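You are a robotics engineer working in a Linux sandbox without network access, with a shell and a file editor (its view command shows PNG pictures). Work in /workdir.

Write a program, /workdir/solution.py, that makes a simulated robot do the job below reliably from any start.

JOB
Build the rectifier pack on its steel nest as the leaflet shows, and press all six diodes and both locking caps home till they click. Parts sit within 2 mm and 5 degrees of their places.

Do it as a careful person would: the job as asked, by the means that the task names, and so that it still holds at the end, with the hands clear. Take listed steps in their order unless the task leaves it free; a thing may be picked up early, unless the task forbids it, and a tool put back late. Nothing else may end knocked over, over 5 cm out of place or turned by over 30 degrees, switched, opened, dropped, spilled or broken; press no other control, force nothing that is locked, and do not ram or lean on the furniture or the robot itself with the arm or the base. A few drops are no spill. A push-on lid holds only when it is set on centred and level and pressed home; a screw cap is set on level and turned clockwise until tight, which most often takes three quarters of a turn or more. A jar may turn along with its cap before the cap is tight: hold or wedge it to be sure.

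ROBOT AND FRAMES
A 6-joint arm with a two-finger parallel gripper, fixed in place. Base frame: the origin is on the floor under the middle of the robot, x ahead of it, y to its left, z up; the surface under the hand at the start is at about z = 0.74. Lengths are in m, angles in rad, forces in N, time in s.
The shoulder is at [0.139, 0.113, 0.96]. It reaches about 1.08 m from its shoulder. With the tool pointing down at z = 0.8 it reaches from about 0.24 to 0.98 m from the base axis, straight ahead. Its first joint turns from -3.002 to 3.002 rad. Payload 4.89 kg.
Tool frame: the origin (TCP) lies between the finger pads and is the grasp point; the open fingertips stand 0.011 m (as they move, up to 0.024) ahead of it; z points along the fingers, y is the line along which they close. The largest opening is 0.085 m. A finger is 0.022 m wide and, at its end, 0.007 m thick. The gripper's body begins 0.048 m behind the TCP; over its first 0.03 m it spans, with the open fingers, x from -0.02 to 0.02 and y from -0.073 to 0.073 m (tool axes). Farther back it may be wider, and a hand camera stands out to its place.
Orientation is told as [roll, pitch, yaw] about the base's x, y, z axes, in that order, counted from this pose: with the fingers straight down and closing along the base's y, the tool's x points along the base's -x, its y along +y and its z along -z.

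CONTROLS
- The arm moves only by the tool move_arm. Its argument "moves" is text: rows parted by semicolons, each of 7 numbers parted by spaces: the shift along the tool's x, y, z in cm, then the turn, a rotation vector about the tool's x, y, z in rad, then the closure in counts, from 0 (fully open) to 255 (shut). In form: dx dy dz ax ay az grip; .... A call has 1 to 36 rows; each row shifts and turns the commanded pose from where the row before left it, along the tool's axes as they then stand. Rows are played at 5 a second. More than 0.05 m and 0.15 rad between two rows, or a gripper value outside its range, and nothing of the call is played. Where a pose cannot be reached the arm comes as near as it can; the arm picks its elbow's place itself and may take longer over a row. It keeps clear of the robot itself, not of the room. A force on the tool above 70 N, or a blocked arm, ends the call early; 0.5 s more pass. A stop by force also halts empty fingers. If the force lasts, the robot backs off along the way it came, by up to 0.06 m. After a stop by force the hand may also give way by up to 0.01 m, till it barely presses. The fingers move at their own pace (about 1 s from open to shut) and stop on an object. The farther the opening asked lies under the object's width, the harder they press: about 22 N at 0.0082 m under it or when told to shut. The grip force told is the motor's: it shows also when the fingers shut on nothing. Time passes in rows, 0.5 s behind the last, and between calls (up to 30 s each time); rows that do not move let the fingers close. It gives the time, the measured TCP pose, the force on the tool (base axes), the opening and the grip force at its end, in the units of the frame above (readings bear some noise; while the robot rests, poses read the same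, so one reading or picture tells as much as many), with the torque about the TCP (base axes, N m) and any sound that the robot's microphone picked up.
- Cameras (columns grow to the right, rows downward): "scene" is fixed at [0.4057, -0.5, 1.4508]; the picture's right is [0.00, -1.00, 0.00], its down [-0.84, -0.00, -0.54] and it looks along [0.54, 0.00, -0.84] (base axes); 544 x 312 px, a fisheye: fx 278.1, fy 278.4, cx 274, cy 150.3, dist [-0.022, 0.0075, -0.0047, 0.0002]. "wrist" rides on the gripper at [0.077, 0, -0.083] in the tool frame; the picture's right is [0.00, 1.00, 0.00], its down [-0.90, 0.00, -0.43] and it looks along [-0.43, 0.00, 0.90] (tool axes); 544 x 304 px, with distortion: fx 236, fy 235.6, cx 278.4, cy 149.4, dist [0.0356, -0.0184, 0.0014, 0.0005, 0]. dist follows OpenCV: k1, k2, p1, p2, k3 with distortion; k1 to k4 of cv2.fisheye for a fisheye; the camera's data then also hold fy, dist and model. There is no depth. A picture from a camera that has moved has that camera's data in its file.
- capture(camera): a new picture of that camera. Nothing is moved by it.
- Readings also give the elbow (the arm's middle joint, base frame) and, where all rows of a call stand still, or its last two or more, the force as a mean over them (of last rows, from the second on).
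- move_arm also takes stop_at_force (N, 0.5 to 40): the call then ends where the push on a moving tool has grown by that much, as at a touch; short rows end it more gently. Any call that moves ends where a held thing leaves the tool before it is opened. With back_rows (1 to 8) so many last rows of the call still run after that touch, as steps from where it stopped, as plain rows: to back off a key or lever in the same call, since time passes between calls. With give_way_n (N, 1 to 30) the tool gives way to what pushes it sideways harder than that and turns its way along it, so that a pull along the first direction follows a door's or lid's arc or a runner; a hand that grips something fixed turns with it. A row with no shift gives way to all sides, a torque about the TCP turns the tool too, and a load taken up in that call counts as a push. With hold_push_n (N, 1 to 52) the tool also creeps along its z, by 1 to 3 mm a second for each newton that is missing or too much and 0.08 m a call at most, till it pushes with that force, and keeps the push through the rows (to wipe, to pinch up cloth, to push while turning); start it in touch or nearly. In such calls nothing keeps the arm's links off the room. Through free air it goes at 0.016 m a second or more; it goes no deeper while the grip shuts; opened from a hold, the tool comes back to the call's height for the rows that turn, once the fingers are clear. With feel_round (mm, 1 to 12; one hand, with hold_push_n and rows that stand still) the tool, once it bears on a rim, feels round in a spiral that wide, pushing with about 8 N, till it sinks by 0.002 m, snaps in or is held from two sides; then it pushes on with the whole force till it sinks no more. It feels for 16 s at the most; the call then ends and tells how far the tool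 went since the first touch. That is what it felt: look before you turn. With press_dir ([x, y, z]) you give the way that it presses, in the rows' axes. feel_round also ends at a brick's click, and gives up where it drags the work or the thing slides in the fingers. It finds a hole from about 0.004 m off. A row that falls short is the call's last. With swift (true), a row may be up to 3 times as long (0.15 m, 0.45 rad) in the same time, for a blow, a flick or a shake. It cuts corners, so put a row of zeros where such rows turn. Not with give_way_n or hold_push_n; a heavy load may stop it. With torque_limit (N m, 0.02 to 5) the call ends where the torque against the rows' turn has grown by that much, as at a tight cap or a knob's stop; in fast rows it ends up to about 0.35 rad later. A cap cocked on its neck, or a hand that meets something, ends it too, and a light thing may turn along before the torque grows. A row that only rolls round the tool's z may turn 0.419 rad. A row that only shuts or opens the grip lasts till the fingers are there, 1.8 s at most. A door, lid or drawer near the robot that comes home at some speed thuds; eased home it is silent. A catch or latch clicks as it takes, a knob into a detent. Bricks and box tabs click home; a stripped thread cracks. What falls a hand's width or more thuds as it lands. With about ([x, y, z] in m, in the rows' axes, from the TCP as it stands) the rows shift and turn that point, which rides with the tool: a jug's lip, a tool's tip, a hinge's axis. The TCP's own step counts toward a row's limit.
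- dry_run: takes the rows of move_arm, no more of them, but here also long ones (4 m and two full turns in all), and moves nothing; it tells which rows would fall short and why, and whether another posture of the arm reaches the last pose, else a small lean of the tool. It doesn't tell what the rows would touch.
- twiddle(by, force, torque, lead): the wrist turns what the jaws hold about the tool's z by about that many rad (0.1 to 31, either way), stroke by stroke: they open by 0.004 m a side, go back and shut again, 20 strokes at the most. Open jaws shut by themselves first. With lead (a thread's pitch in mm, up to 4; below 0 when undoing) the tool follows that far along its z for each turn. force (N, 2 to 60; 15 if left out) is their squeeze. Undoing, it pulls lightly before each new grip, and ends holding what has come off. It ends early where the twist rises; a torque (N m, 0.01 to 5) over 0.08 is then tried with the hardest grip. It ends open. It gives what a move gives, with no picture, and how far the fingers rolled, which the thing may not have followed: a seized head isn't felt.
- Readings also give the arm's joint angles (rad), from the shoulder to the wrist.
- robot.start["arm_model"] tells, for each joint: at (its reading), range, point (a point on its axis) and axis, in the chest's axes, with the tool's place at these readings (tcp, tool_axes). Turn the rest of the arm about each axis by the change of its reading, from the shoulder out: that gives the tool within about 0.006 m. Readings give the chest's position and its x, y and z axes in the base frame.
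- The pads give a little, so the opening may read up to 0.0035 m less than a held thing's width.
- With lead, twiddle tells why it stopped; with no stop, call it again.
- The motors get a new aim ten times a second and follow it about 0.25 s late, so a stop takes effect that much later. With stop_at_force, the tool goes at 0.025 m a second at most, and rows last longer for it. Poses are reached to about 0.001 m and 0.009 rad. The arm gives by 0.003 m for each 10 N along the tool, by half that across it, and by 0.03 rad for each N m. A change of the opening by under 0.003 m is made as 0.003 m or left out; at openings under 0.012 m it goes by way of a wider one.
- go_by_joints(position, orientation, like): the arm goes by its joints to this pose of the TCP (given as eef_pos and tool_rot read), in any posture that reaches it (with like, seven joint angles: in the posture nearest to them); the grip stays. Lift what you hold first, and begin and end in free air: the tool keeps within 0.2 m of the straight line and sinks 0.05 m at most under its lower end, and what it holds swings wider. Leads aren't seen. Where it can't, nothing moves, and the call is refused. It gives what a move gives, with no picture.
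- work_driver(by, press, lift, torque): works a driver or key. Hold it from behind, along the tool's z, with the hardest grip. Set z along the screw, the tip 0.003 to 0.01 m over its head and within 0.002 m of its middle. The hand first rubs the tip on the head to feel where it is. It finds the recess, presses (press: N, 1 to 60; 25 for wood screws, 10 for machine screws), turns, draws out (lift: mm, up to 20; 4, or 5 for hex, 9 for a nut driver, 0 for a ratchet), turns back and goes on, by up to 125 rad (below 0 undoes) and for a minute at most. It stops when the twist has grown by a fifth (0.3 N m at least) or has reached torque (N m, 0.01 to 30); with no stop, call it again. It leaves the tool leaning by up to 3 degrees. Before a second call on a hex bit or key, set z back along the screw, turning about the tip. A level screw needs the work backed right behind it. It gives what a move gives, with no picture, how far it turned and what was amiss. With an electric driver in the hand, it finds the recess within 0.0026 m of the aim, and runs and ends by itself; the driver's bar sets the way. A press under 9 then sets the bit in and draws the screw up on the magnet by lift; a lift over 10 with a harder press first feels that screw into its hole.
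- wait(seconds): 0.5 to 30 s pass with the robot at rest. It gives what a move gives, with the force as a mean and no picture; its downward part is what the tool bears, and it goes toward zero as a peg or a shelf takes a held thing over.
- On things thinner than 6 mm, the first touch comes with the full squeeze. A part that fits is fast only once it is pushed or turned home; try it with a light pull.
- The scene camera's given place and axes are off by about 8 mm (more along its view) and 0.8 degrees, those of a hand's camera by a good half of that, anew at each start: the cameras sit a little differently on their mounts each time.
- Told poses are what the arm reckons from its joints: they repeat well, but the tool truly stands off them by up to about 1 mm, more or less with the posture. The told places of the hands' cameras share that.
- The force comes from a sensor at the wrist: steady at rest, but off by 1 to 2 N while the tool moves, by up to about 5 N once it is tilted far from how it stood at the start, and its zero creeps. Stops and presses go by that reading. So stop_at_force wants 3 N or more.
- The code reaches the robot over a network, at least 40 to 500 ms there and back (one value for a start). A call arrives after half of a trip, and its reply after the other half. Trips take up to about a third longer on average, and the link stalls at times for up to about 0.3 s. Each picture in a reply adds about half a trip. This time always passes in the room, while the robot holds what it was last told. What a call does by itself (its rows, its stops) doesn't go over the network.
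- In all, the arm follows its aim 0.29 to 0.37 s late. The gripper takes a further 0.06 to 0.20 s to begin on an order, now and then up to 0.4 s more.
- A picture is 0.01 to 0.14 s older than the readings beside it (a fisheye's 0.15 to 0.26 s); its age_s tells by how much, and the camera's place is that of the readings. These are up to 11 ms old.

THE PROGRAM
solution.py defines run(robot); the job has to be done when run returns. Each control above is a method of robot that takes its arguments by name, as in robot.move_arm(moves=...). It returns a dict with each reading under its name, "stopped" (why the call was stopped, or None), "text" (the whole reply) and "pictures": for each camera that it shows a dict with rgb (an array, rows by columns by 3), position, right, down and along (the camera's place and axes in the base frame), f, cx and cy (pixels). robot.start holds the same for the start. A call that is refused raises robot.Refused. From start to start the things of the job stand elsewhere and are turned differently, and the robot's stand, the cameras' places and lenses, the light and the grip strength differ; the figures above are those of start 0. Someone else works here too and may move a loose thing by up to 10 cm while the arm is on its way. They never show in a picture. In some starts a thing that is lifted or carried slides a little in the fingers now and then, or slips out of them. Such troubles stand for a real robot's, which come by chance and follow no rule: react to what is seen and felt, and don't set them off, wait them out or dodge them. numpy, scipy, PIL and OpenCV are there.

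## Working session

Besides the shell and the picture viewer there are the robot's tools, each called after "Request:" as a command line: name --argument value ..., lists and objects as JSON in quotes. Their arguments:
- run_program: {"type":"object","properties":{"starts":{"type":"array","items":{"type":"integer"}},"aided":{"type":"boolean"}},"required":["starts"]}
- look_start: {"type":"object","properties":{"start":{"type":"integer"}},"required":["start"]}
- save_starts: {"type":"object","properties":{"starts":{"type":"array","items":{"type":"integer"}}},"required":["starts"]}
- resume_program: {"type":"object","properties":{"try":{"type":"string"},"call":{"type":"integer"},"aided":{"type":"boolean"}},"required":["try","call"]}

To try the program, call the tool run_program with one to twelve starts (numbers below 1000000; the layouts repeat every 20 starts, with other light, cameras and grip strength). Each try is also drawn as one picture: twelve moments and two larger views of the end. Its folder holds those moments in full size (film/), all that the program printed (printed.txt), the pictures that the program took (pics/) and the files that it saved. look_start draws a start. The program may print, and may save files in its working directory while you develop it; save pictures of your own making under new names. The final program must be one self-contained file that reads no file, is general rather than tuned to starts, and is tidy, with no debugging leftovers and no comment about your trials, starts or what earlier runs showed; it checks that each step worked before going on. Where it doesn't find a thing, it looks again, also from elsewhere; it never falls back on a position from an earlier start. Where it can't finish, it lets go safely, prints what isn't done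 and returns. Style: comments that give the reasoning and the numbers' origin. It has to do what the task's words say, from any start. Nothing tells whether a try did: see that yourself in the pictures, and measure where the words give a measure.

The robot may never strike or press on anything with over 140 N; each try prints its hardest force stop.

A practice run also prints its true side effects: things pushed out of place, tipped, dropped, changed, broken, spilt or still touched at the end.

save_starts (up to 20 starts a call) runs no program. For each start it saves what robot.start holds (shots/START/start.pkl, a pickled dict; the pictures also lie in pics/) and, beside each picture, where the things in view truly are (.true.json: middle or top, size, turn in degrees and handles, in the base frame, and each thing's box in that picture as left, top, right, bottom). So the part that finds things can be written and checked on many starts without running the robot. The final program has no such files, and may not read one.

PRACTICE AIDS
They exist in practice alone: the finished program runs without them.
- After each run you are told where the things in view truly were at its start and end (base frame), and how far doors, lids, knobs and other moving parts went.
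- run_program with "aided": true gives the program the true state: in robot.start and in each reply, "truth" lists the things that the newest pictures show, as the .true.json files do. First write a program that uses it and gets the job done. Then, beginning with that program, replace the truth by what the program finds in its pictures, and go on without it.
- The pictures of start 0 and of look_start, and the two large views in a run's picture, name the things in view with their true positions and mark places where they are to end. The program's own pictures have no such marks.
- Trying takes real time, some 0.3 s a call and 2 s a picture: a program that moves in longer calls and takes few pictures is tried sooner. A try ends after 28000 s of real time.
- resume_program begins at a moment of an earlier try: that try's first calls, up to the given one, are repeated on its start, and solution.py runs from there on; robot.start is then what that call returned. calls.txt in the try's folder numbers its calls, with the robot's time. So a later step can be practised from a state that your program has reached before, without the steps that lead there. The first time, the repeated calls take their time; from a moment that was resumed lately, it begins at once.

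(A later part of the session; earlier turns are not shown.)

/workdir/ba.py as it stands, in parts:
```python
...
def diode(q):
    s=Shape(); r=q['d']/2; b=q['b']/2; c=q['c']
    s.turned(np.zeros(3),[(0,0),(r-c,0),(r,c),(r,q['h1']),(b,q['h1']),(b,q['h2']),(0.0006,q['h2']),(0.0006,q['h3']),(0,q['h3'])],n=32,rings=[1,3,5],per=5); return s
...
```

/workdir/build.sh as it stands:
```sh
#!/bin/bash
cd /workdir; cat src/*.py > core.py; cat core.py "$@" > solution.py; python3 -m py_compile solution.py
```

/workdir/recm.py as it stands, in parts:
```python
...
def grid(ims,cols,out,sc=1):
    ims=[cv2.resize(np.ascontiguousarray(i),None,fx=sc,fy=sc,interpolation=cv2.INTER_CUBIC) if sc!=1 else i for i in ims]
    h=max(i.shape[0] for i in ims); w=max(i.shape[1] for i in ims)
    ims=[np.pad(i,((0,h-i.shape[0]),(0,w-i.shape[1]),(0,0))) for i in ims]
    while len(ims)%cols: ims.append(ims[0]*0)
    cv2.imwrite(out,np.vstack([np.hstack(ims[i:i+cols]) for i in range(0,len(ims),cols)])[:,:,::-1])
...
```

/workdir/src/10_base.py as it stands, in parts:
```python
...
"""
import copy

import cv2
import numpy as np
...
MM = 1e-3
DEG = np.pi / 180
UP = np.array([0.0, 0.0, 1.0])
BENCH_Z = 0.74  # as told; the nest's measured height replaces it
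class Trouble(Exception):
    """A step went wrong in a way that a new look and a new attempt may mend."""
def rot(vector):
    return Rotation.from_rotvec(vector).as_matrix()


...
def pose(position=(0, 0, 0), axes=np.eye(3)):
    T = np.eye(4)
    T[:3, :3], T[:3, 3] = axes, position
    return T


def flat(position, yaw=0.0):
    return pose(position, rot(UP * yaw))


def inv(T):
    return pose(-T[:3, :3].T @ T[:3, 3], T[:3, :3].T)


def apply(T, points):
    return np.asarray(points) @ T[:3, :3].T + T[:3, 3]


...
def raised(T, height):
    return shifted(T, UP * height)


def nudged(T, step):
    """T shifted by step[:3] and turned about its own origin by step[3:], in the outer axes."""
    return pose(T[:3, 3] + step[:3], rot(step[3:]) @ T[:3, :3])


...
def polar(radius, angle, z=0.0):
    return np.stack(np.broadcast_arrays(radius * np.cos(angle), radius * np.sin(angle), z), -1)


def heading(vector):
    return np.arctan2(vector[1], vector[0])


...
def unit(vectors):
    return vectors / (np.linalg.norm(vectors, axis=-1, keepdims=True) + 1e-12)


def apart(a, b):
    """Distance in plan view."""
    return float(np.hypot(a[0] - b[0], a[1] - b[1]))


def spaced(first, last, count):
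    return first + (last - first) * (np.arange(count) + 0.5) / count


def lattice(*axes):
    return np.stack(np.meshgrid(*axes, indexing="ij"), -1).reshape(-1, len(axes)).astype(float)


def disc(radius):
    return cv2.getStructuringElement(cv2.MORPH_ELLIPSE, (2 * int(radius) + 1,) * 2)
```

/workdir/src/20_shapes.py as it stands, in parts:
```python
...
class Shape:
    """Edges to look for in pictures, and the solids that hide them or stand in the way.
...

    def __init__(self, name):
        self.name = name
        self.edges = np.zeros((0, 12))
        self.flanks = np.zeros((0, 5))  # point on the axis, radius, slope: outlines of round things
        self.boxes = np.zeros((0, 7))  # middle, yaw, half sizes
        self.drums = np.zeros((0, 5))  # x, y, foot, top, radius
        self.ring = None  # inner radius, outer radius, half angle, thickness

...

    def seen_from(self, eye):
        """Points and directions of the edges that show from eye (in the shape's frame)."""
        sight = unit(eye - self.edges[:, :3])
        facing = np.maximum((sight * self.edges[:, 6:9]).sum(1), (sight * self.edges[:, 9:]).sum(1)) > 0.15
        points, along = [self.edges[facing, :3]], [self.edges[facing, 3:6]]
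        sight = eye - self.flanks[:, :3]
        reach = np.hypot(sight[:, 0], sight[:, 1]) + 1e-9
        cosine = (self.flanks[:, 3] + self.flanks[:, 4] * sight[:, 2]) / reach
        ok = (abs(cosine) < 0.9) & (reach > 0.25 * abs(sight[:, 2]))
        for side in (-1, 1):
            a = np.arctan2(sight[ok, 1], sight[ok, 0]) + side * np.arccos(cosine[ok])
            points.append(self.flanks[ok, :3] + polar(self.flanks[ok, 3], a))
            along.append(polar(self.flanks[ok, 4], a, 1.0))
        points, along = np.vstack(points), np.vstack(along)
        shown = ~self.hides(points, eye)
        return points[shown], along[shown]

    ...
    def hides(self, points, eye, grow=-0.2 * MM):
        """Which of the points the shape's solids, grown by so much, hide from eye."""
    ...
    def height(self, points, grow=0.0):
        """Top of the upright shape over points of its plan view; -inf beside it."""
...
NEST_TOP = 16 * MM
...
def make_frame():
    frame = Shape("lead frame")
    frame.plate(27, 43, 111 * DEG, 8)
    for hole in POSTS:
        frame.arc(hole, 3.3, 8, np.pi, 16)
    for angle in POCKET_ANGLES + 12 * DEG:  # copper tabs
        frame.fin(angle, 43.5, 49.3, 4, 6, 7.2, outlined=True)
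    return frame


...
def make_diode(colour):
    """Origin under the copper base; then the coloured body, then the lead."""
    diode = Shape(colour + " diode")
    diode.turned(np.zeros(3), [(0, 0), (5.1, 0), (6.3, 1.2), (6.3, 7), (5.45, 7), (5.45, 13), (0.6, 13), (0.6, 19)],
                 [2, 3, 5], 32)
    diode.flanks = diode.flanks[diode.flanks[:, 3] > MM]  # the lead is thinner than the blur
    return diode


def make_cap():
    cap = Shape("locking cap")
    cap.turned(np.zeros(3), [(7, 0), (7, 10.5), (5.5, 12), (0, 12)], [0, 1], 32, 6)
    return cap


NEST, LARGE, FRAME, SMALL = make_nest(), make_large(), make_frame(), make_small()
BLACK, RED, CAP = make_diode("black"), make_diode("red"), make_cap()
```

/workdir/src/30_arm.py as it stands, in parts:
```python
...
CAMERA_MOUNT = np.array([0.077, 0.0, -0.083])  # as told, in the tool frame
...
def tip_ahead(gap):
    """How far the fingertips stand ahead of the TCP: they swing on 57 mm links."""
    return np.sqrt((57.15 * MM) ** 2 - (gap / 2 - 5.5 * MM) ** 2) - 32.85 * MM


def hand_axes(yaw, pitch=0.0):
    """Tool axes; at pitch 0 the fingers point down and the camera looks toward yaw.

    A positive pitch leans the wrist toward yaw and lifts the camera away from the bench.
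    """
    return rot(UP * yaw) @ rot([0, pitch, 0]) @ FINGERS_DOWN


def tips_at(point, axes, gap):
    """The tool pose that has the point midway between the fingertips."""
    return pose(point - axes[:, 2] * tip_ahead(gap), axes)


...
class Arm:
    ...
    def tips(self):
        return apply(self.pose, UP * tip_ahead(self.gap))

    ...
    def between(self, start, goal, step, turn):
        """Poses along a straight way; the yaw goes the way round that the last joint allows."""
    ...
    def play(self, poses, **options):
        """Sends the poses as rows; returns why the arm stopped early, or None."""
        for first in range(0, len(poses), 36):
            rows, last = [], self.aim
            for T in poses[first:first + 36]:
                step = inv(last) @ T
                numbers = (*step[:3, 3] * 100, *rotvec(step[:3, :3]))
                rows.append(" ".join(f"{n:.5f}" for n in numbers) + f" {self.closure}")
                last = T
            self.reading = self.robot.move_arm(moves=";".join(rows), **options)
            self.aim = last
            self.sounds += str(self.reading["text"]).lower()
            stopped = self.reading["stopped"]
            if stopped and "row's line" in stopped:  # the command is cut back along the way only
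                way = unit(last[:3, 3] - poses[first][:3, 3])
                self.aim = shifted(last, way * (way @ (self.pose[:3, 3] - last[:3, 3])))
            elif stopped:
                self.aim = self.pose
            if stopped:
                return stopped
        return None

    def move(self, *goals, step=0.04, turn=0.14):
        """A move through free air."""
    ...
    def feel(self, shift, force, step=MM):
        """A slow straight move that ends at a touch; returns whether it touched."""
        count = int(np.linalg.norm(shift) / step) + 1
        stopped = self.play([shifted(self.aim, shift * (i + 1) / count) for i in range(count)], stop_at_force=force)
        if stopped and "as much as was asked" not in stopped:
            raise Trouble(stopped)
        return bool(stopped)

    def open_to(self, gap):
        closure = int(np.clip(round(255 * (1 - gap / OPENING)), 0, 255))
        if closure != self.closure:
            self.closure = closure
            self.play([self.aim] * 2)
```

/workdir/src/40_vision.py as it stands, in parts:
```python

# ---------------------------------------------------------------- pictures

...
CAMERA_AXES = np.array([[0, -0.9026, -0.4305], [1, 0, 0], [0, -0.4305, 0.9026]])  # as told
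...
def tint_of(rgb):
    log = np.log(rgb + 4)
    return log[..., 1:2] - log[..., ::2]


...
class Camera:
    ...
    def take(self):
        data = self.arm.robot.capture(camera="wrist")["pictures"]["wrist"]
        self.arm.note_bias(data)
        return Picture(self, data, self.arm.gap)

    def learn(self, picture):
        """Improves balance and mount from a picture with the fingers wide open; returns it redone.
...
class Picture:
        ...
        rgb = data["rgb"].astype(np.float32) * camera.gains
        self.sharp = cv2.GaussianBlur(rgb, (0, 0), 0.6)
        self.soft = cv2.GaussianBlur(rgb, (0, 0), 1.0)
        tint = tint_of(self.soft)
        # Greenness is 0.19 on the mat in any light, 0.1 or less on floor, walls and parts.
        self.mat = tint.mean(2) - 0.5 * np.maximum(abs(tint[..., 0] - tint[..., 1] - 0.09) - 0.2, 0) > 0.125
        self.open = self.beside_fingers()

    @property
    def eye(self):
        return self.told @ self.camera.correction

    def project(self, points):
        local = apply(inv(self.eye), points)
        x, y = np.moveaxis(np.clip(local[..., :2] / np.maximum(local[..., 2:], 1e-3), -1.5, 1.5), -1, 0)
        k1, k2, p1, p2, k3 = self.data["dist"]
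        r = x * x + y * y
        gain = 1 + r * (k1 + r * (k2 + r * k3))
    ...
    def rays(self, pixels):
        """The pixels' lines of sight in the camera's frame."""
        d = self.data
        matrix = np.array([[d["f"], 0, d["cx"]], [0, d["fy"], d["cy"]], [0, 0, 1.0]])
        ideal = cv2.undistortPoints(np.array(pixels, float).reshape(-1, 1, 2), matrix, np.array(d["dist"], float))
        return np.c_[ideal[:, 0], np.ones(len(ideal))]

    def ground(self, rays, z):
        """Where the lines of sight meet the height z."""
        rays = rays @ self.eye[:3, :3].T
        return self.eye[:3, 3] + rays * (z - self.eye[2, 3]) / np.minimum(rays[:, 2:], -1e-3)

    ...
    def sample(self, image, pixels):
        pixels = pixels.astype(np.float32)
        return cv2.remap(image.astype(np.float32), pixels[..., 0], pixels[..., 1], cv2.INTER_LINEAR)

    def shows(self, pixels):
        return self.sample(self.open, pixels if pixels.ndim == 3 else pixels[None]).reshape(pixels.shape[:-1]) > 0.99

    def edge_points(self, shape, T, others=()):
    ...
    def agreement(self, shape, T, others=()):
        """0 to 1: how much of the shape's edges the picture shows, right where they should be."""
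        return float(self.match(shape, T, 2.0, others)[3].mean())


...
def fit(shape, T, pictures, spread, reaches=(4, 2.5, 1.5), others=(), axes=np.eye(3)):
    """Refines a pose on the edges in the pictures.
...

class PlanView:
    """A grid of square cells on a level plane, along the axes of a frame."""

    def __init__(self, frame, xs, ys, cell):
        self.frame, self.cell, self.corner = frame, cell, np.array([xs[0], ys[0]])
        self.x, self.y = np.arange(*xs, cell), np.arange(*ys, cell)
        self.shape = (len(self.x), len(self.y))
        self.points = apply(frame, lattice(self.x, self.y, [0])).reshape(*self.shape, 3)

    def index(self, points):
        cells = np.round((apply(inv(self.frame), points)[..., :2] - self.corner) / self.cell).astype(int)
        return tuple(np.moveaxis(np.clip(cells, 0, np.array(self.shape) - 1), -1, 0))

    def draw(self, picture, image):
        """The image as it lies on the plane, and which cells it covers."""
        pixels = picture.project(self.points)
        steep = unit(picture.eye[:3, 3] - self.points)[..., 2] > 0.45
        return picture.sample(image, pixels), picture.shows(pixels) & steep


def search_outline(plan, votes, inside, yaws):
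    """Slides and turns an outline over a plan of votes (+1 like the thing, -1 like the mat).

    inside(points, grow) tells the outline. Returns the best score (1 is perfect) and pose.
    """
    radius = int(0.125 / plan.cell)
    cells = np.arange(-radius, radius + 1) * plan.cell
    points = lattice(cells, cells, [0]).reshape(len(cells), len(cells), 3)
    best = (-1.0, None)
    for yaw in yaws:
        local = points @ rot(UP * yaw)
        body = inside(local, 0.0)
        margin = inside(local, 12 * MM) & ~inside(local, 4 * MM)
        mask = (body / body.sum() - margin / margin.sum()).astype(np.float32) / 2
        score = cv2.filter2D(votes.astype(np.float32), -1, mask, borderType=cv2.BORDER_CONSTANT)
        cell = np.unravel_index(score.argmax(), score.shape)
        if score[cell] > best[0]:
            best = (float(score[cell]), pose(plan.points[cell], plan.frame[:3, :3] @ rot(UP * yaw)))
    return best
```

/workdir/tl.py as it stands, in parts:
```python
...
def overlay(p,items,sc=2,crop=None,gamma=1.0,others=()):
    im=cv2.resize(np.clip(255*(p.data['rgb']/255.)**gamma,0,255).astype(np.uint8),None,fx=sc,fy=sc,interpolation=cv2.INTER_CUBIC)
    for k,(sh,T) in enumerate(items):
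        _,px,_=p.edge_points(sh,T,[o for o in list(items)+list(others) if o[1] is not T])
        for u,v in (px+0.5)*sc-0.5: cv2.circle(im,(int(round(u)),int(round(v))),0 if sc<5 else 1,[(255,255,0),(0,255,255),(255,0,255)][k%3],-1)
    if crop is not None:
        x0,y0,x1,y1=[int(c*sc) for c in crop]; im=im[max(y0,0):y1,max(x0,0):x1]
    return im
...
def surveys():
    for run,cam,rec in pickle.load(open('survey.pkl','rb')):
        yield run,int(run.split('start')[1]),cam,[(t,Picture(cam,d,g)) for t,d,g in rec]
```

```bash
cd /workdir && python3 - <<'EOF'
s=open('src/20_shapes.py').read()
s=s.replace('''    def __init__(self, name):
        self.name = name
''','''    def __init__(self, name, colour="metal"):
        self.name, self.colour = name, colour
        self.skin = {}  # for each colour, points of the surface with their normals
''')
s=s.replace('''    def seen_from(self, eye):''','''    def paint(self, colour, rings):
        """Rings of surface points, each as (radius, z, outward, upward)."""
        a = spaced(-np.pi, np.pi, 14)
        self.skin[colour] = np.vstack([np.c_[polar(r, a, z) * MM, polar(out, a, up)] for r, z, out, up in rings])

    def seen_from(self, eye):''')
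s=s.replace('Shape("lead frame")','Shape("lead frame", "blue")').replace('Shape(colour + " diode")','Shape(colour + " diode", colour)').replace('Shape("locking cap")','Shape("locking cap", "cream")')
s=s.replace('''    return diode
''','''    diode.paint("copper", [(4, 0, 0, -1), (6.3, 1.5, 1, 0), (6.3, 3.8, 1, 0), (6.3, 6, 1, 0)])
    diode.paint(colour, [(5.45, 8.3, 1, 0), (5.45, 10.3, 1, 0), (5.45, 12.3, 1, 0), (4.2, 13, 0, 1)])
    return diode
''')
s=s.replace('''    return cap
''','''    cap.paint("cream", [(5.5, 0, 0, -1), (7, 1, 1, 0), (7, 4, 1, 0), (7, 7, 1, 0), (7, 10, 1, 0), (4.5, 12, 0, 1)])
    return cap
''')
open('src/20_shapes.py','w').write(s)

s=open('src/40_vision.py').read()
s=s.replace('''    @property
    def eye(self):''','''    @functools.cached_property
    def colours(self):
        """How like each of the parts' colours each pixel is, 0 to 1 (tints measured in pictures)."""
        tint, value = tint_of(self.soft), self.soft.max(2)
        mat = (self.mat & self.open).astype(np.float32)
        usual = np.median(value[mat > 0]) if mat.any() else value.mean()
        level = value * (cv2.blur(mat, (61, 61)) + 0.02) / (cv2.blur(value * mat, (61, 61)) + 0.02 * usual)

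        def near(middle, spread):
            return np.exp(-0.25 * ((((tint - middle) / spread) ** 2).sum(2)) ** 2)

        def ramp(image, zero, one):
            return np.clip((image - zero) / (one - zero), 0, 1)

        glare = ramp(self.data["rgb"].min(2).astype(np.float32), 215, 235)
        return {"copper": near([-0.42, 0.48], [0.17, 0.19]),
                "red": ramp(tint[..., 0] + 0.7 * tint[..., 1], -0.3, -0.7),
                "blue": near([0.58, -0.55], [0.25, 0.25]),
                "black": ramp(level, 0.85, 0.5) * near([-0.03, 0.05], [0.15, 0.17]),
                "cream": np.maximum(ramp(level, 1.15, 1.5) * near([0.01, 0.13], [0.07, 0.045]), glare),
                "metal": near([0.02, 0.035], [0.09, 0.065])}

    def likeness(self, shape, poses):
        """0 to 1 for each pose: how much of the shape's surface there has its colour in the picture."""
        total = area = 1e-9
        for colour, skin in shape.skin.items():
            points = np.einsum("nij,kj->nki", poses[:, :3, :3], skin[:, :3]) + poses[:, None, :3, 3]
            normals = np.einsum("nij,kj->nki", poses[:, :3, :3], skin[:, 3:])
            pixels = self.project(points)
            weight = np.sqrt(np.maximum((unit(self.eye[:3, 3] - points) * normals).sum(2), 0))
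            like = np.where(self.shows(pixels), self.sample(self.colours[colour], pixels), 0.4)
            total, area = total + (weight * like).sum(1), area + weight.sum(1)
        return total / area

    @property
    def eye(self):''')
s=s.replace('''class PlanView:''','''def most_like(shape, T, picture, steps):
    """Of T nudged by each of the steps, the pose that fits the picture's colours best, and its likeness."""
    poses = np.tile(T, (len(steps), 1, 1))
    poses[:, :3, 3] += steps[:, :3]
    poses[:, :3, :3] = rot(steps[:, 3:]) @ T[:3, :3]
    likeness = picture.likeness(shape, poses)
    return poses[likeness.argmax()], float(likeness.max())


class PlanView:''')
s=s.replace('''def search_outline(plan, votes, inside, yaws):
    """Slides and turns an outline over a plan of votes (+1 like the thing, -1 like the mat).

    inside(points, grow) tells the outline. Returns the best score (1 is perfect) and pose.
    """
    radius = int(0.125 / plan.cell)
''','''def search_outline(plan, votes, shape, yaws):
    """Slides and turns a shape's outline over a plan of votes (+1 like the thing, -1 like the mat).

    Returns the best score (1 is perfect) and its pose on the plan.
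    """
    radius = int((abs(shape.edges[:, :2]).max() * 1.2 + 20 * MM) / plan.cell)
''')
s=s.replace('''    best = (-1.0, None)
    for yaw in yaws:
        local = points @ rot(UP * yaw)
        body = inside(local, 0.0)
        margin = inside(local, 12 * MM) & ~inside(local, 4 * MM)
        mask = (body / body.sum() - margin / margin.sum()).astype(np.float32) / 2
        score = cv2.filter2D(votes.astype(np.float32), -1, mask, borderType=cv2.BORDER_CONSTANT)
''','''    body, near, far = (shape.height(points, grow * MM) > 0 for grow in (0, 4, 12))
    margin = far & ~near
    outline = (body / body.sum() - margin / margin.sum()).astype(np.float32) / 2
    best = (-1.0, None)
    for yaw in yaws:
        mask = cv2.warpAffine(outline, cv2.getRotationMatrix2D((radius, radius), yaw / DEG, 1), outline.shape)
        score = cv2.filter2D(votes.astype(np.float32), -1, mask, borderType=cv2.BORDER_CONSTANT)
''')
s=s.replace('''        pixels = pixels.astype(np.float32)
        return cv2.remap(image.astype(np.float32), pixels[..., 0], pixels[..., 1], cv2.INTER_LINEAR)

    def shows(self, pixels):
        return self.sample(self.open, pixels if pixels.ndim == 3 else pixels[None]).reshape(pixels.shape[:-1]) > 0.99
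''','''        return ndimage.map_coordinates(image.astype(np.float32), [pixels[..., 1], pixels[..., 0]], order=1)

    def shows(self, pixels):
        return self.sample(self.open, pixels) > 0.99
''')
open('src/40_vision.py','w').write(s)
s=open('src/10_base.py').read()
s=s.replace("import copy\n","import copy\nimport functools\n")
open('src/10_base.py','w').write(s)
s=open('src/30_arm.py').read()
s=s.replace('''            rows, last = [], self.aim
''','''            rows, start, last = [], self.aim, self.aim
''').replace("way = unit(last[:3, 3] - poses[first][:3, 3])","way = unit(last[:3, 3] - start[:3, 3])")
open('src/30_arm.py','w').write(s)
EOF
cat > src/50_bench.py <<'EOF'


# ---------------------------------------------------------------- the bench

TRAVEL = 62 * MM  # fingertips over the bench: clears the posts (44 mm) with a diode hanging below
CLUTTER = 19 * MM  # height given to all that is not mat and not known; the cartons are about as tall
BOARD_LEAN, BOARD_TOP = 22 * DEG, 0.27  # the leaflets' stands, measured in pictures


def hand_balls(gap):
    """Balls (x, y, z, radius in the tool frame) that hold fingers, knuckles, body and camera."""
    half, tip = gap / 2 / MM, tip_ahead(gap) / MM
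    pairs = [(0, half + 3, tip - 8, 13), (0, half + 8, tip - 30, 15), (0, half + 16, tip - 55, 18), (0, 46, -66, 24)]
    return np.array(pairs + [(x, -y, z, r) for x, y, z, r in pairs]
                    + [(0, 0, -90, 43), (0, 0, -140, 45), (0, 0, -190, 50), (80, 0, -92, 36)]) * MM


def hand_points(gap):
    """Points on the pads, the fingers' thick part, the knuckles and the body, in the tool frame."""
    half, tip = gap / 2 / MM, tip_ahead(gap) / MM
    side = np.vstack([lattice(np.linspace(-11, 11, 7), [half, half + 3.5, half + 7], [tip]),
                      lattice([-11, 11], [half, half + 7], tip - np.arange(6, 40, 6)),
                      lattice([-8, 0, 8], [half + 15], [tip - 19, tip - 32]),
                      lattice([-16, 0, 16], [half, half + 15, half + 29], [tip - 46]),
                      lattice([-20, 20], [0, 20, 40, 62], [-48, -63, -78]),
                      lattice([-42, 42], [0, 20], [-78, -100, -125])])
    return np.vstack([side, side * [1, -1, 1]]) * MM


class Relief:
    """Heights over a plan; tells how much room points have sideways."""

    def __init__(self, plan, heights):
        self.plan, self.heights, self.levels, self.distances = plan, heights, np.unique(heights), {}

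    def room(self, points):
        """The least room along the last axis but one of the points."""
        cells = self.plan.index(points)
        level = np.searchsorted(self.levels, points[..., 2] - 0.2 * MM).clip(1)
        room = np.full(level.shape, 1.0)
        for k in np.unique(level[level < len(self.levels)]):
            if k not in self.distances:
                lower = (self.heights < self.levels[k]).astype(np.uint8)
                self.distances[k] = cv2.distanceTransform(lower, cv2.DIST_L2, 5) * self.plan.cell
            room = np.where(level == k, self.distances[k][cells], room)
        return room.min(-1)


class Bench:
    """What stands still: the nest with what is built on it, the leaflets and the walls."""

    def __init__(self, arm, camera):
        self.arm, self.camera = arm, camera
        self.nest = None
        self.built = [(NEST, np.eye(4))]  # shapes with their poses in the nest's frame
        self.sides = None  # the mat's ends along the nest's y; walls may stand there
        self.boards = []  # leaflets: frame at the foot's middle with x pointing back, and half width
        self.plan = self.mat = self.white = None

    @property
    def z(self):
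        return BENCH_Z if self.nest is None else self.nest[2, 3]

    @property
    def yaw(self):
        return heading(self.nest[:3, 0])

    @property
    def solids(self):
        return [(shape, self.nest @ T) for shape, T in self.built]

    def top(self, points, grow=0.0):
        """The height of the bench, or of what is built on it, over these points."""
        top = np.full(points.shape[:-1], self.z)
        for shape, T in self.solids:
            top = np.maximum(top, T[2, 3] + shape.height(apply(inv(T), points), grow))
        return top

    def clear(self, T, gap):
        """Whether the arm reaches the pose, and hand and links keep off bench, walls and leaflets."""
        links = self.arm.links(T)
        if links is None or self.sides is None:
            return links is not None
        elbow, end, bend, wrist = links
        balls = hand_balls(gap)
        centres = np.vstack([apply(T, balls[:, :3]), elbow, (elbow + end) / 2, end, bend, wrist])
        radii = np.r_[balls[:, 3], 0.08, 0.05, 0.075, 0.07, 0.07]  # the joints' housings
        y = apply(inv(self.nest), centres)[:, 1]
        clear = (y - radii > self.sides[0] + 20 * MM) & (y + radii < self.sides[1] - 20 * MM)
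        clear[-5:] &= centres[-5:, 2] - radii[-5:] > self.z + 30 * MM
        for frame, half in self.boards:
            x, y, z = apply(inv(frame), centres).T
            before = z * np.sin(BOARD_LEAN) - x * np.cos(BOARD_LEAN)
            outside = np.maximum([before, abs(y) - half, z - BOARD_TOP], 0)
            clear &= np.linalg.norm(outside, axis=0) > radii + 5 * MM
        return bool(clear.all())

    def view(self, target, distance, yaw, pitch):
        """A clear pose that has the target in the picture's middle, as like the one asked as can be."""
        for less, turn in sorted(lattice(np.arange(0, 50, 5), [0, 20, -20, 45, -45]), key=lambda c: c[0] + abs(c[1])):
            axes = hand_axes(yaw + turn * DEG, pitch - less * DEG)
            T = pose(target - axes @ (CAMERA_AXES[:, 2] * distance + CAMERA_MOUNT), axes)
            if self.clear(T, self.arm.gap):
                return T
        raise Trouble("no clear place to look from")

    def aloft(self, T):
        return raised(T, max(0.0, self.z + TRAVEL - apply(T, UP * tip_ahead(self.arm.gap))[2]))

    def travel(self, goal):
        """Up, across and down; where the hand would swing into a leaflet, it turns before the nest."""
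        arm = self.arm
        start, end = self.aloft(arm.aim), self.aloft(goal)
        ways = [[end]]
        if self.nest is not None:
            for x in (-0.06, -0.14):
                hub = np.r_[apply(self.nest, [x, 0, 0])[:2], max(start[2, 3], end[2, 3])]
                first, second = pose(hub, start[:3, :3]), pose(hub, end[:3, :3])
                ways += [[first, end], [second, end], [first, second, end]]
        for way in ways:
            legs = zip([start] + way, way)
            if all(self.clear(T, arm.gap) for a, b in legs for T in arm.between(a, b, 0.02, 0.1)):
                return arm.move(start, *way, goal)
        raise Trouble("no clear way for the arm")

    def look(self, T=None):
        """Takes a picture with an empty hand, from T if given, and brings the map up to date."""
        if T is not None:
            self.travel(T)
        picture = self.camera.take()
        self.note(picture)
        return picture

    def note(self, picture):
        mat, seen = self.plan.draw(picture, picture.mat)
        self.mat[seen] = mat[seen] > 0.5

    def hidden(self, picture, points, things, grow):
        """Which of the points (in rows of any shape) the things hide in a picture."""
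        hidden = np.zeros(points.shape[:-1], bool)
        for shape, T in things:
            near = np.linalg.norm(points - T[:3, 3], axis=-1) < 2 * abs(shape.edges[:, :3]).max() + 15 * MM
            hidden[near] |= shape.hides(apply(inv(T), points[near]), apply(inv(T), picture.eye[:3, 3]), grow)
        return hidden

    def relief(self, picture=None, wanted=()):
        """Heights of all that is in the fingers' way, bar the wanted things as the picture shows them."""
        points, free = self.plan.points, self.mat.copy()
        if picture:
            eye = picture.eye[:3, 3]
            below = eye + (points - eye) * (self.z - eye[2]) / (points[..., 2:] - eye[2])
            free |= self.hidden(picture, below, [self.solids[0], *wanted], 2 * MM)
        free = cv2.morphologyEx(free.astype(np.uint8), cv2.MORPH_CLOSE, disc(1)) > 0
        heights = np.where(free, self.z, self.z + CLUTTER)
        near = np.linalg.norm(points - self.nest[:3, 3], axis=2) < 0.125
        top = self.top(points[near])
        heights[near] = np.where(top > self.z, top, heights[near])
        return Relief(self.plan, heights)

    # -- the first look round

    def find_nest(self):
        """The nest is the dark oblong on the mat; looks until it has seen that from right above."""
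        arm, camera = self.arm, self.camera
        plan = PlanView(flat(UP * (BENCH_Z + NEST_TOP / 2)), (-1.2, 1.2), (-1.2, 1.2), 5 * MM)
        mat, votes, pictures = np.zeros(plan.shape, np.uint8), np.zeros(plan.shape), []
        picture = Picture(camera, arm.robot.start["pictures"]["wrist"], arm.gap)
        arm.move(pose([*arm.aim[:2, 3], BENCH_Z + 0.38], arm.aim[:3, :3]))  # above the leaflets
        above = None
        for aside in (0, 0.15, -0.1, 0.3, 0, -0.2, 0.45, 0):
            picture = camera.learn(picture)
            pictures.append(picture)
            green, seen = plan.draw(picture, picture.mat)
            mat |= cv2.morphologyEx((seen & (green > 0.5)).astype(np.uint8), cv2.MORPH_OPEN, disc(3))
            grey = plan.draw(picture, picture.colours["metal"])[0]
            votes[seen] = (grey - green)[seen]
            middle, score = arm.aim[:3, 3], 0
            if mat.any():
                middle = plan.points[mat > 0].mean(0)
                hull = cv2.fillConvexPoly(np.zeros_like(mat), cv2.convexHull(cv2.findNonZero(mat)), 1)
                score, T = search_outline(plan, votes * hull, NEST, np.arange(0, 180, 5) * DEG)
            if score > 0.7:
                centre, yaw = apply(T, NEST.boxes[0, :3] * [1, 1, 0]), heading(T[:3, 0])
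                yaw += np.pi * (polar(1, yaw) @ centre < 0)  # it faces the robot, as the leaflet does
                nest = flat([*centre[:2], BENCH_Z], yaw) @ pose(-NEST.boxes[0, :3] * [1, 1, 0])
                if above is not None and apart(above, centre) < 0.05:
                    return nest, pictures
                above = centre
                arm.move(self.view(apply(nest, [0.04, 0, 0]), 0.46, yaw, 15 * DEG))
            else:
                yaw = heading(middle) + aside
                arm.move(self.view(polar(np.clip(np.hypot(*middle[:2]), 0.6, 0.8), yaw, BENCH_Z), 0.5, yaw, 0))
            picture = camera.take()
        raise Trouble("the steel nest is not to be seen")

    def map_room(self, pictures):
        """Walls are taken to stand at the mat's ends; a leaflet's foot is a long line with white behind it."""
        plan = PlanView(self.nest, (-0.1, 0.45), (-0.8, 0.9), 3 * MM)
        mat, white = np.zeros((2, *plan.shape), np.uint8)
        for picture in pictures:
            green, seen = plan.draw(picture, picture.mat)
            mat |= cv2.morphologyEx((seen & (green > 0.5)).astype(np.uint8), cv2.MORPH_OPEN, disc(2))
            white |= seen & (plan.draw(picture, np.maximum(picture.colours["metal"], picture.colours["cream"]))[0] > 0.5)
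        covered = plan.y[mat.sum(0) > 10]
        self.sides, self.boards = (covered.min(), covered.max()), []
        foot = (mat & (1 - np.roll(mat, -1, 0)) & np.roll(white, -3, 0) & (1 - np.roll(mat, -12, 0))) > 0
        points = apply(inv(self.nest), plan.points[foot])
        points = points[points[:, 0] > 0.09]  # behind the nest
        for _ in range(3):
            slopes, places = np.arange(-25, 25.1, 0.5) * DEG, np.arange(-0.3, 0.8, 2 * MM)
            counts = [np.histogram(points @ polar(1, a), places)[0] for a in slopes]
            i, j = np.unravel_index(cv2.blur(np.array(counts, float), (3, 1)).argmax(), np.shape(counts))
            frame = flat(polar(places[j] + MM, slopes[i]), slopes[i])
            x, y, _ = apply(inv(frame), points).T
            line = np.sort(y[abs(x) < 4 * MM])
            # Fingers and loose parts hide stretches of a foot, but none as long as 0.2 m.
            line = max(np.split(line, np.flatnonzero(np.diff(line) > 0.2) + 1), key=len)
            if len(line) * plan.cell < 0.08:
                break
            middle, half = (line[0] + line[-1]) / 2, (line[-1] - line[0]) / 2
            self.boards.append((self.nest @ frame @ pose([0, middle, 0]), half))
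            points = points[(x < -8 * MM) | (abs(y - middle) > half + 0.15 * (x > 8 * MM))]

    def survey(self):
        """Finds the nest, the room round it and, by a touch, its height. Returns the wide pictures."""
        arm = self.arm
        self.nest, pictures = self.find_nest()
        self.plan = PlanView(raised(self.nest, 6 * MM), (-0.3, 0.3), (-0.55, 0.5), MM)
        self.mat = np.zeros(self.plan.shape, bool)
        for y, distance in ((0.22, 0.34), (-0.12, 0.34)):
            arm.move(self.view(apply(self.nest, [0.06, y, 0]), distance, self.yaw, 15 * DEG))
            pictures.append(self.camera.learn(self.camera.take()))
        self.map_room(pictures[-3:])
        close = []
        for distance, pitch in ((0.22, 20), (0.17, 0)):
            self.travel(self.view(apply(self.nest, [0.02, 0, NEST_TOP]), distance, self.yaw, pitch * DEG))
            close.append(self.camera.learn(self.camera.take()))
        self.nest = fit(NEST, self.nest, close, [0.01, 0.01, 0.002, 0, 0, 0.05], (12, 6, 3, 2))
        arm.open_to(10 * MM)
        self.travel(tips_at(apply(self.nest, [0, 0, NEST_TOP + 6 * MM]), hand_axes(self.yaw), arm.gap))
        if arm.feel(-UP * 12 * MM, 4) and abs(arm.tips[2] - NEST_TOP - self.z) < 2.5 * MM:
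            self.nest[2, 3] = arm.tips[2] - NEST_TOP
        self.nest = fit(NEST, self.nest, close, [0.002, 0.002, 0, 0, 0, 0.01], (2, 1.5))
        for picture in pictures[-3:] + close:
            self.note(picture)
        return pictures[-3:] + close
EOF
cat > src/60_find.py <<'EOF'


# ---------------------------------------------------------------- finding loose parts

def radius_of(shape):
    return shape.drums[:, 4].max()


def length_of(shape):
    return shape.drums[shape.drums[:, 4] > MM, 3].max()


def is_upright(T):
    return T[2, 2] > 0.9


def middle_of(shape, T):
    return T[:3, 3] if shape.ring else apply(T, UP * length_of(shape) / 2)


def find_plate(bench, picture, shape):
    """The plate's pose on the bench as the picture shows it, with a score, in a list of one or none."""
    top = raised(bench.nest, shape.ring[3])
    plan = PlanView(top, (-0.3, 0.3), (bench.sides[0], 0.5), 2.5 * MM)
    votes, seen = plan.draw(picture, picture.colours[shape.colour] - picture.mat)
    votes = votes * seen
    votes[bench.hidden(picture, plan.points, bench.solids, MM)] = -0.3
    score, T = search_outline(plan, votes, shape, np.arange(0, 360, 5) * DEG)
    if score < 0.5:
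        return []
    T = raised(T, -shape.ring[3])
    T = fit(shape, T, [picture], [4 * MM, 4 * MM, 0, 0, 0, 5 * DEG], (6, 3, 2, 1.5), bench.solids)
    return [(score, T)] if picture.agreement(shape, T, bench.solids) > 0.3 else []


def blobs(bench, picture, shape):
    """Places where the picture shows a patch of about the size and colour of a diode or cap."""
    colours = picture.colours
    mask = (colours["cream"] if shape is CAP else colours["copper"] + colours["red"]) > 0.5
    count, _, stats, middles = cv2.connectedComponentsWithStats((mask & picture.open).astype(np.uint8))
    for area, middle in zip(stats[1:, cv2.CC_STAT_AREA], middles[1:]):
        if area < 8:
            continue
        ray = picture.rays([middle])
        for lift in np.arange(0, 32, 2) * MM:  # on the mat, or on what is built
            point = picture.ground(ray, bench.z + lift + 6 * MM)[0]
            if bench.top(point[None])[0] < bench.z + lift + MM:
                break
        depth, slant = apply(inv(picture.eye), point)[2], np.linalg.norm(ray)
        size = area * (depth / picture.data["f"] / MM) ** 2 / slant
        x, y, _ = apply(inv(bench.nest), point)
        steep = unit(picture.eye[:3, 3] - point)[2] > 0.5
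        if steep and (70 if shape is CAP else 22) < size < 400 and abs(x) < 0.3 and bench.sides[0] < y < 0.5:
            yield np.r_[point[:2], bench.top(point[None])[0]]


def round_pose(picture, shape, place):
    """Likeness and pose of a diode or cap at about this place, standing or lying."""
    lying = pose(place + UP * radius_of(shape), rot([0, np.pi / 2, 0]))
    wide, fine = np.arange(-6, 6.1, 1.5) * MM, np.arange(-1.2, 1.3, 0.4) * MM
    guesses = [most_like(shape, flat(place), picture, lattice(wide, wide, [0], [0], [0], [0]))]
    for yaw in np.arange(0, 360, 20) * DEG:
        T = nudged(lying, np.r_[-polar(5 * MM, yaw), UP * yaw])
        guesses.append(most_like(shape, T, picture, lattice(wide, wide, [0], [0], [0], [0])))
    guesses = guesses[:1] + sorted(guesses[1:], key=lambda guess: -guess[1])[:3]
    found = []
    for T, _ in guesses:
        turn = 0 if is_upright(T) else 4 * DEG
        T, _ = most_like(shape, T, picture, lattice(fine, fine, [0], [0], [0], np.unique(np.arange(-3, 4) * turn)))
        T = fit(shape, T, [picture], [MM, MM, 0, 0, 0, 2 * turn], (2.5, 1.5))
        found.append((picture.likeness(shape, T[None])[0] + 0.3 * picture.agreement(shape, T), T))
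    return max(found, key=lambda guess: guess[0])


def find_round(bench, picture, shape):
    """Scores and poses of the loose diodes of one colour, or caps, that the picture shows."""
    found = []
    for place in blobs(bench, picture, shape):
        if any(apart(place, middle_of(other, T)) < 9 * MM for other, T in bench.solids if other.skin):
            continue
        # A loose part has mat or steel round it; print on a leaflet or carton has not.
        ring = place + polar(15 * MM, spaced(0, 2 * np.pi, 24), 6 * MM)
        pixels = picture.project(ring)
        backed = (picture.sample(picture.mat, pixels) > 0.5) | bench.hidden(picture, ring, bench.solids[:1], 0)
        if (backed | ~picture.shows(pixels)).mean() < 0.4 and place[2] < bench.z + MM:
            continue
        score, T = round_pose(picture, shape, place)
        rival = {BLACK: RED, RED: BLACK}.get(shape)
        if score > 0.6 and not (rival and round_pose(picture, rival, place)[0] > score):
            found.append((score, T))
    return found


def find(bench, picture, shape):
    return (find_plate if shape.ring else find_round)(bench, picture, shape)
EOF
./build.sh; cat >> tl.py <<'EOF'
def bench_of(cam,ps):
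    b=Bench(None,cam); p=[p for t,p in ps if t=='over'][0]
    plan=PlanView(flat(UP*(BENCH_Z+NEST_TOP/2)),(-1.2,1.2),(-1.2,1.2),5*MM)
    g,seen=plan.draw(p,p.mat); votes=(plan.draw(p,p.colours['metal'])[0]-g)*seen
    score,T=search_outline(plan,votes,NEST,np.arange(0,180,5)*DEG)
    centre,yaw=apply(T,NEST.boxes[0,:3]*[1,1,0]),heading(T[:3,0]); yaw+=np.pi*(polar(1,yaw)@centre<0)
    N=flat([*centre[:2],BENCH_Z],yaw)@pose(-NEST.boxes[0,:3]*[1,1,0])
    b.nest=fit(NEST,N,[p for t,p in ps if t=='cal'],[0.01,0.01,0.002,0,0,0.05],(12,6,3,2))
    b.map_room([p for t,p in ps if t in('over','scan')]); b.score=score
    return b
EOF
cat > t_x.py <<'EOF'
from tl import *
ims=[]
for run,st,cam,ps in surveys():
    t0=time.time(); b=bench_of(cam,ps)
    line=f'{st} sc {b.score:.2f} sides {np.round(b.sides,2)} boards '+str([(np.round((inv(b.nest)@f)[:2,3],3).tolist(),round(heading((inv(b.nest)@f)[:3,0])/DEG,1).item(),round(h,3).item()) for f,h in b.boards])
    print(line)
    for tag,p in ps:
        if tag!='scan': continue
        items=[]; out=''
        for sh in (LARGE,FRAME,SMALL,BLACK,RED,CAP):
            f=find(b,p,sh); items+=[(sh,T) for s,T in f]; out+=' | '+' '.join(f'{s:.2f}'+('u' if sh.skin and is_upright(T) else '') for s,T in f)
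        print('    ',out,round(time.time()-t0,1))
        im=overlay(p,items,1)
        for f,h in b.boards:
            for u,v in p.project(apply(f,lattice([0],np.linspace(-h,h,30),[0]))): cv2.circle(im,(int(u),int(v)),1,(255,0,0),-1)
        for sh,T in items:
            u,v=p.project(T[:3,3]); cv2.putText(im,sh.name[0].upper()+sh.name[1],(int(u)+8,int(v)),0,0.4,(255,255,255),1)
        ims.append(im)
recm.grid(ims[:16],4,'v/a.png'); recm.grid(ims[16:],4,'v/b.png')
EOF
python3 t_x.py
```

```text
10 sc 0.94 sides [-0.47  0.64] boards [([0.208, -0.17], 9.0, 0.213), ([0.305, 0.569], -2.0, 0.07)]
      | 0.57 | 0.94 |  | 0.80 0.69 | 0.92 0.99 0.89 | 0.84 4.8
      | 0.60 | 0.92 | 0.96 | 0.72 | 0.89 0.97 0.83 | 0.82 0.92 8.7
11 sc 0.97 sides [-0.47  0.64] boards [([0.249, -0.011], -5.0, 0.199), ([0.305, 0.581], 1.0, 0.065)]
      | 0.59 | 0.91 | 0.89 | 0.68 0.69 | 0.77 0.70 |  5.0
      | 0.58 | 0.83 | 0.96 | 0.72 | 0.82 0.77 | 0.97 0.66 9.4
12 sc 0.98 sides [-0.47  0.63] boards [([0.206, -0.059], -3.5, 0.216), ([0.305, 0.502], 0.0, 0.132)]
      | 0.91 | 0.88 | 0.96 | 0.70 |  | 0.83 3.3
      | 0.65 | 0.81 | 0.95 | 0.76 | 0.91 | 0.85 1.09 6.2
13 sc 0.93 sides [-0.47  0.63] boards [([0.21, 0.031], 2.5, 0.219)]
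      |  | 0.93 | 0.58 | 0.74 0.77 | 0.88 0.88 | 0.89u 1.01u 1.03u 4.9
      |  | 0.94 | 0.95 | 0.83 | 0.86 0.75 | 0.73 0.99 8.1
14 sc 0.89 sides [-0.47  0.65] boards [([0.215, -0.047], -7.5, 0.215), ([0.305, 0.564], 0.0, 0.095)]
      |  | 0.92 | 0.91 | 0.71 | 0.77 | 0.97 4.1
      |  | 0.78 | 0.92 | 0.67 0.78 0.75 | 0.80 0.83 | 1.01 8.4
15 sc 0.96 sides [-0.47  0.68] boards [([0.245, 0.087], -8.0, 0.216), ([0.304, 0.608], 1.0, 0.08)]
      | 0.62 | 0.94 | 0.83 | 0.79 0.66 | 0.89 0.86 0.74 | 0.95 0.84 5.6
      |  | 0.93 | 0.96 | 0.73 | 0.84 0.71 0.85 | 0.61 1.14u 9.5
16 sc 0.96 sides [-0.47  0.63] boards [([0.219, 0.01], -1.0, 0.201), ([0.304, 0.518], -0.5, 0.118)]
      | 0.64 | 0.88 | 0.95 | 0.78 0.78 | 0.78 0.86 | 0.88 4.4
      | 0.65 | 0.84 | 0.96 | 0.74 0.67 | 0.90 0.82 | 0.77u 0.96 8.1
3 sc 0.95 sides [-0.47  0.66] boards [([0.203, 0.054], 0.0, 0.218), ([0.304, 0.59], -0.5, 0.079)]
      | 0.53 |  | 0.96 | 0.69 0.70 | 0.77 0.90 | 1.00 4.6
      | 0.61 |  | 0.92 | 0.81 0.69 0.70 | 0.66 0.84 0.86 | 0.87 0.98 0.97 9.7
7 sc 0.95 sides [-0.47  0.65] boards [([0.209, 0.032], 10.0, 0.218), ([0.306, 0.591], -0.5, 0.067)]
      |  | 0.94 | 0.67 | 0.70 0.72 | 0.70 | 0.87 4.5
      |  | 0.93 | 0.69 | 0.76 0.78 0.76 | 0.90 0.92 | 0.99 9.0
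9 sc 0.96 sides [-0.47  0.63] boards [([0.243, 0.05], 5.5, 0.216), ([0.305, 0.567], -2.0, 0.073)]
      | 0.96 |  | 0.89 | 0.74 | 0.87 0.73 | 0.96 4.5
      | 0.75 | 0.94 | 0.96 | 0.79 | 0.74 0.72 | 0.86 7.8
0 sc 0.92 sides [-0.48  0.65] boards [([0.244, -0.095], 1.5, 0.216), ([0.307, 0.458], -0.5, 0.097)]
      | 0.89 | 0.93 |  | 0.68 0.74 | 0.83 0.90 | 0.82 0.91 0.78 5.0
      | 0.88 | 0.87 | 0.96 | 0.77 0.74 0.72 | 0.86 0.80 0.80 | 1.08u 1.03 9.6
1 sc 0.89 sides [-0.47  0.66] boards [([0.304, 0.517], -0.5, 0.153), ([0.204, -0.156], -13.5, 0.134)]
      | 0.84 | 0.89 | 0.92 | 0.77 | 0.71 |  3.5
      | 0.85 | 0.87 | 0.94 | 0.78 0.77 0.69 | 0.80 0.81 0.75 | 0.88 0.91 8.4
2 sc 0.90 sides [-0.48  0.64] boards [([0.243, -0.128], -6.0, 0.075), ([0.307, 0.454], 1.0, 0.096)]
      | 0.98 | 0.90 |  | 0.61 | 0.81 0.69 | 1.00 0.69 4.4
      | 0.85 | 0.89 | 0.97 | 0.70 0.68 0.64 | 0.82 0.85 0.88 |  9.1
4 sc 0.93 sides [-0.47  0.65] boards [([0.251, -0.035], -9.5, 0.192), ([0.303, 0.463], -0.5, 0.099)]
      | 0.98 | 0.94 | 0.79 | 0.75 0.71 0.80 | 0.92 0.82 0.90 |  5.9
      | 0.64 | 0.92 |  | 0.75 0.79 0.81 | 0.89 0.82 0.76 | 0.96 0.93 0.74 11.3
5 sc 0.90 sides [-0.47  0.66] boards [([0.302, 0.49], -2.0, 0.078), ([0.245, -0.038], 15.0, 0.183)]
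      | 0.94 | 0.94 | 0.95 | 0.76 | 0.78 0.82 | 0.77 4.3
      | 0.94 | 0.93 | 0.71 | 0.81 0.71 0.68 | 0.84 0.84 | 1.27u 1.00 8.4
6 sc 0.96 sides [-0.47  0.63] boards [([0.202, -0.033], -7.5, 0.213), ([0.303, 0.459], -0.5, 0.091)]
      | 0.77 | 0.96 |  | 0.66 0.76 | 0.72 | 1.02 4.1
      | 0.50 | 0.95 |  | 0.77 0.72 0.85 | 0.88 | 0.87 0.85 7.7
8 sc 0.97 sides [-0.47  0.66] boards [([0.168, -0.036], -1.5, 0.215), ([0.307, 0.469], 0.0, 0.105)]
      | 0.81 | 0.91 | 0.85 | 0.78 0.62 | 0.79 0.71 | 0.72 0.76u 0.77 0.74u 0.75 5.4
      | 0.80 | 0.93 | 0.88 | 0.66 0.70 | 0.87 0.75 0.81 | 0.84 9.7
```

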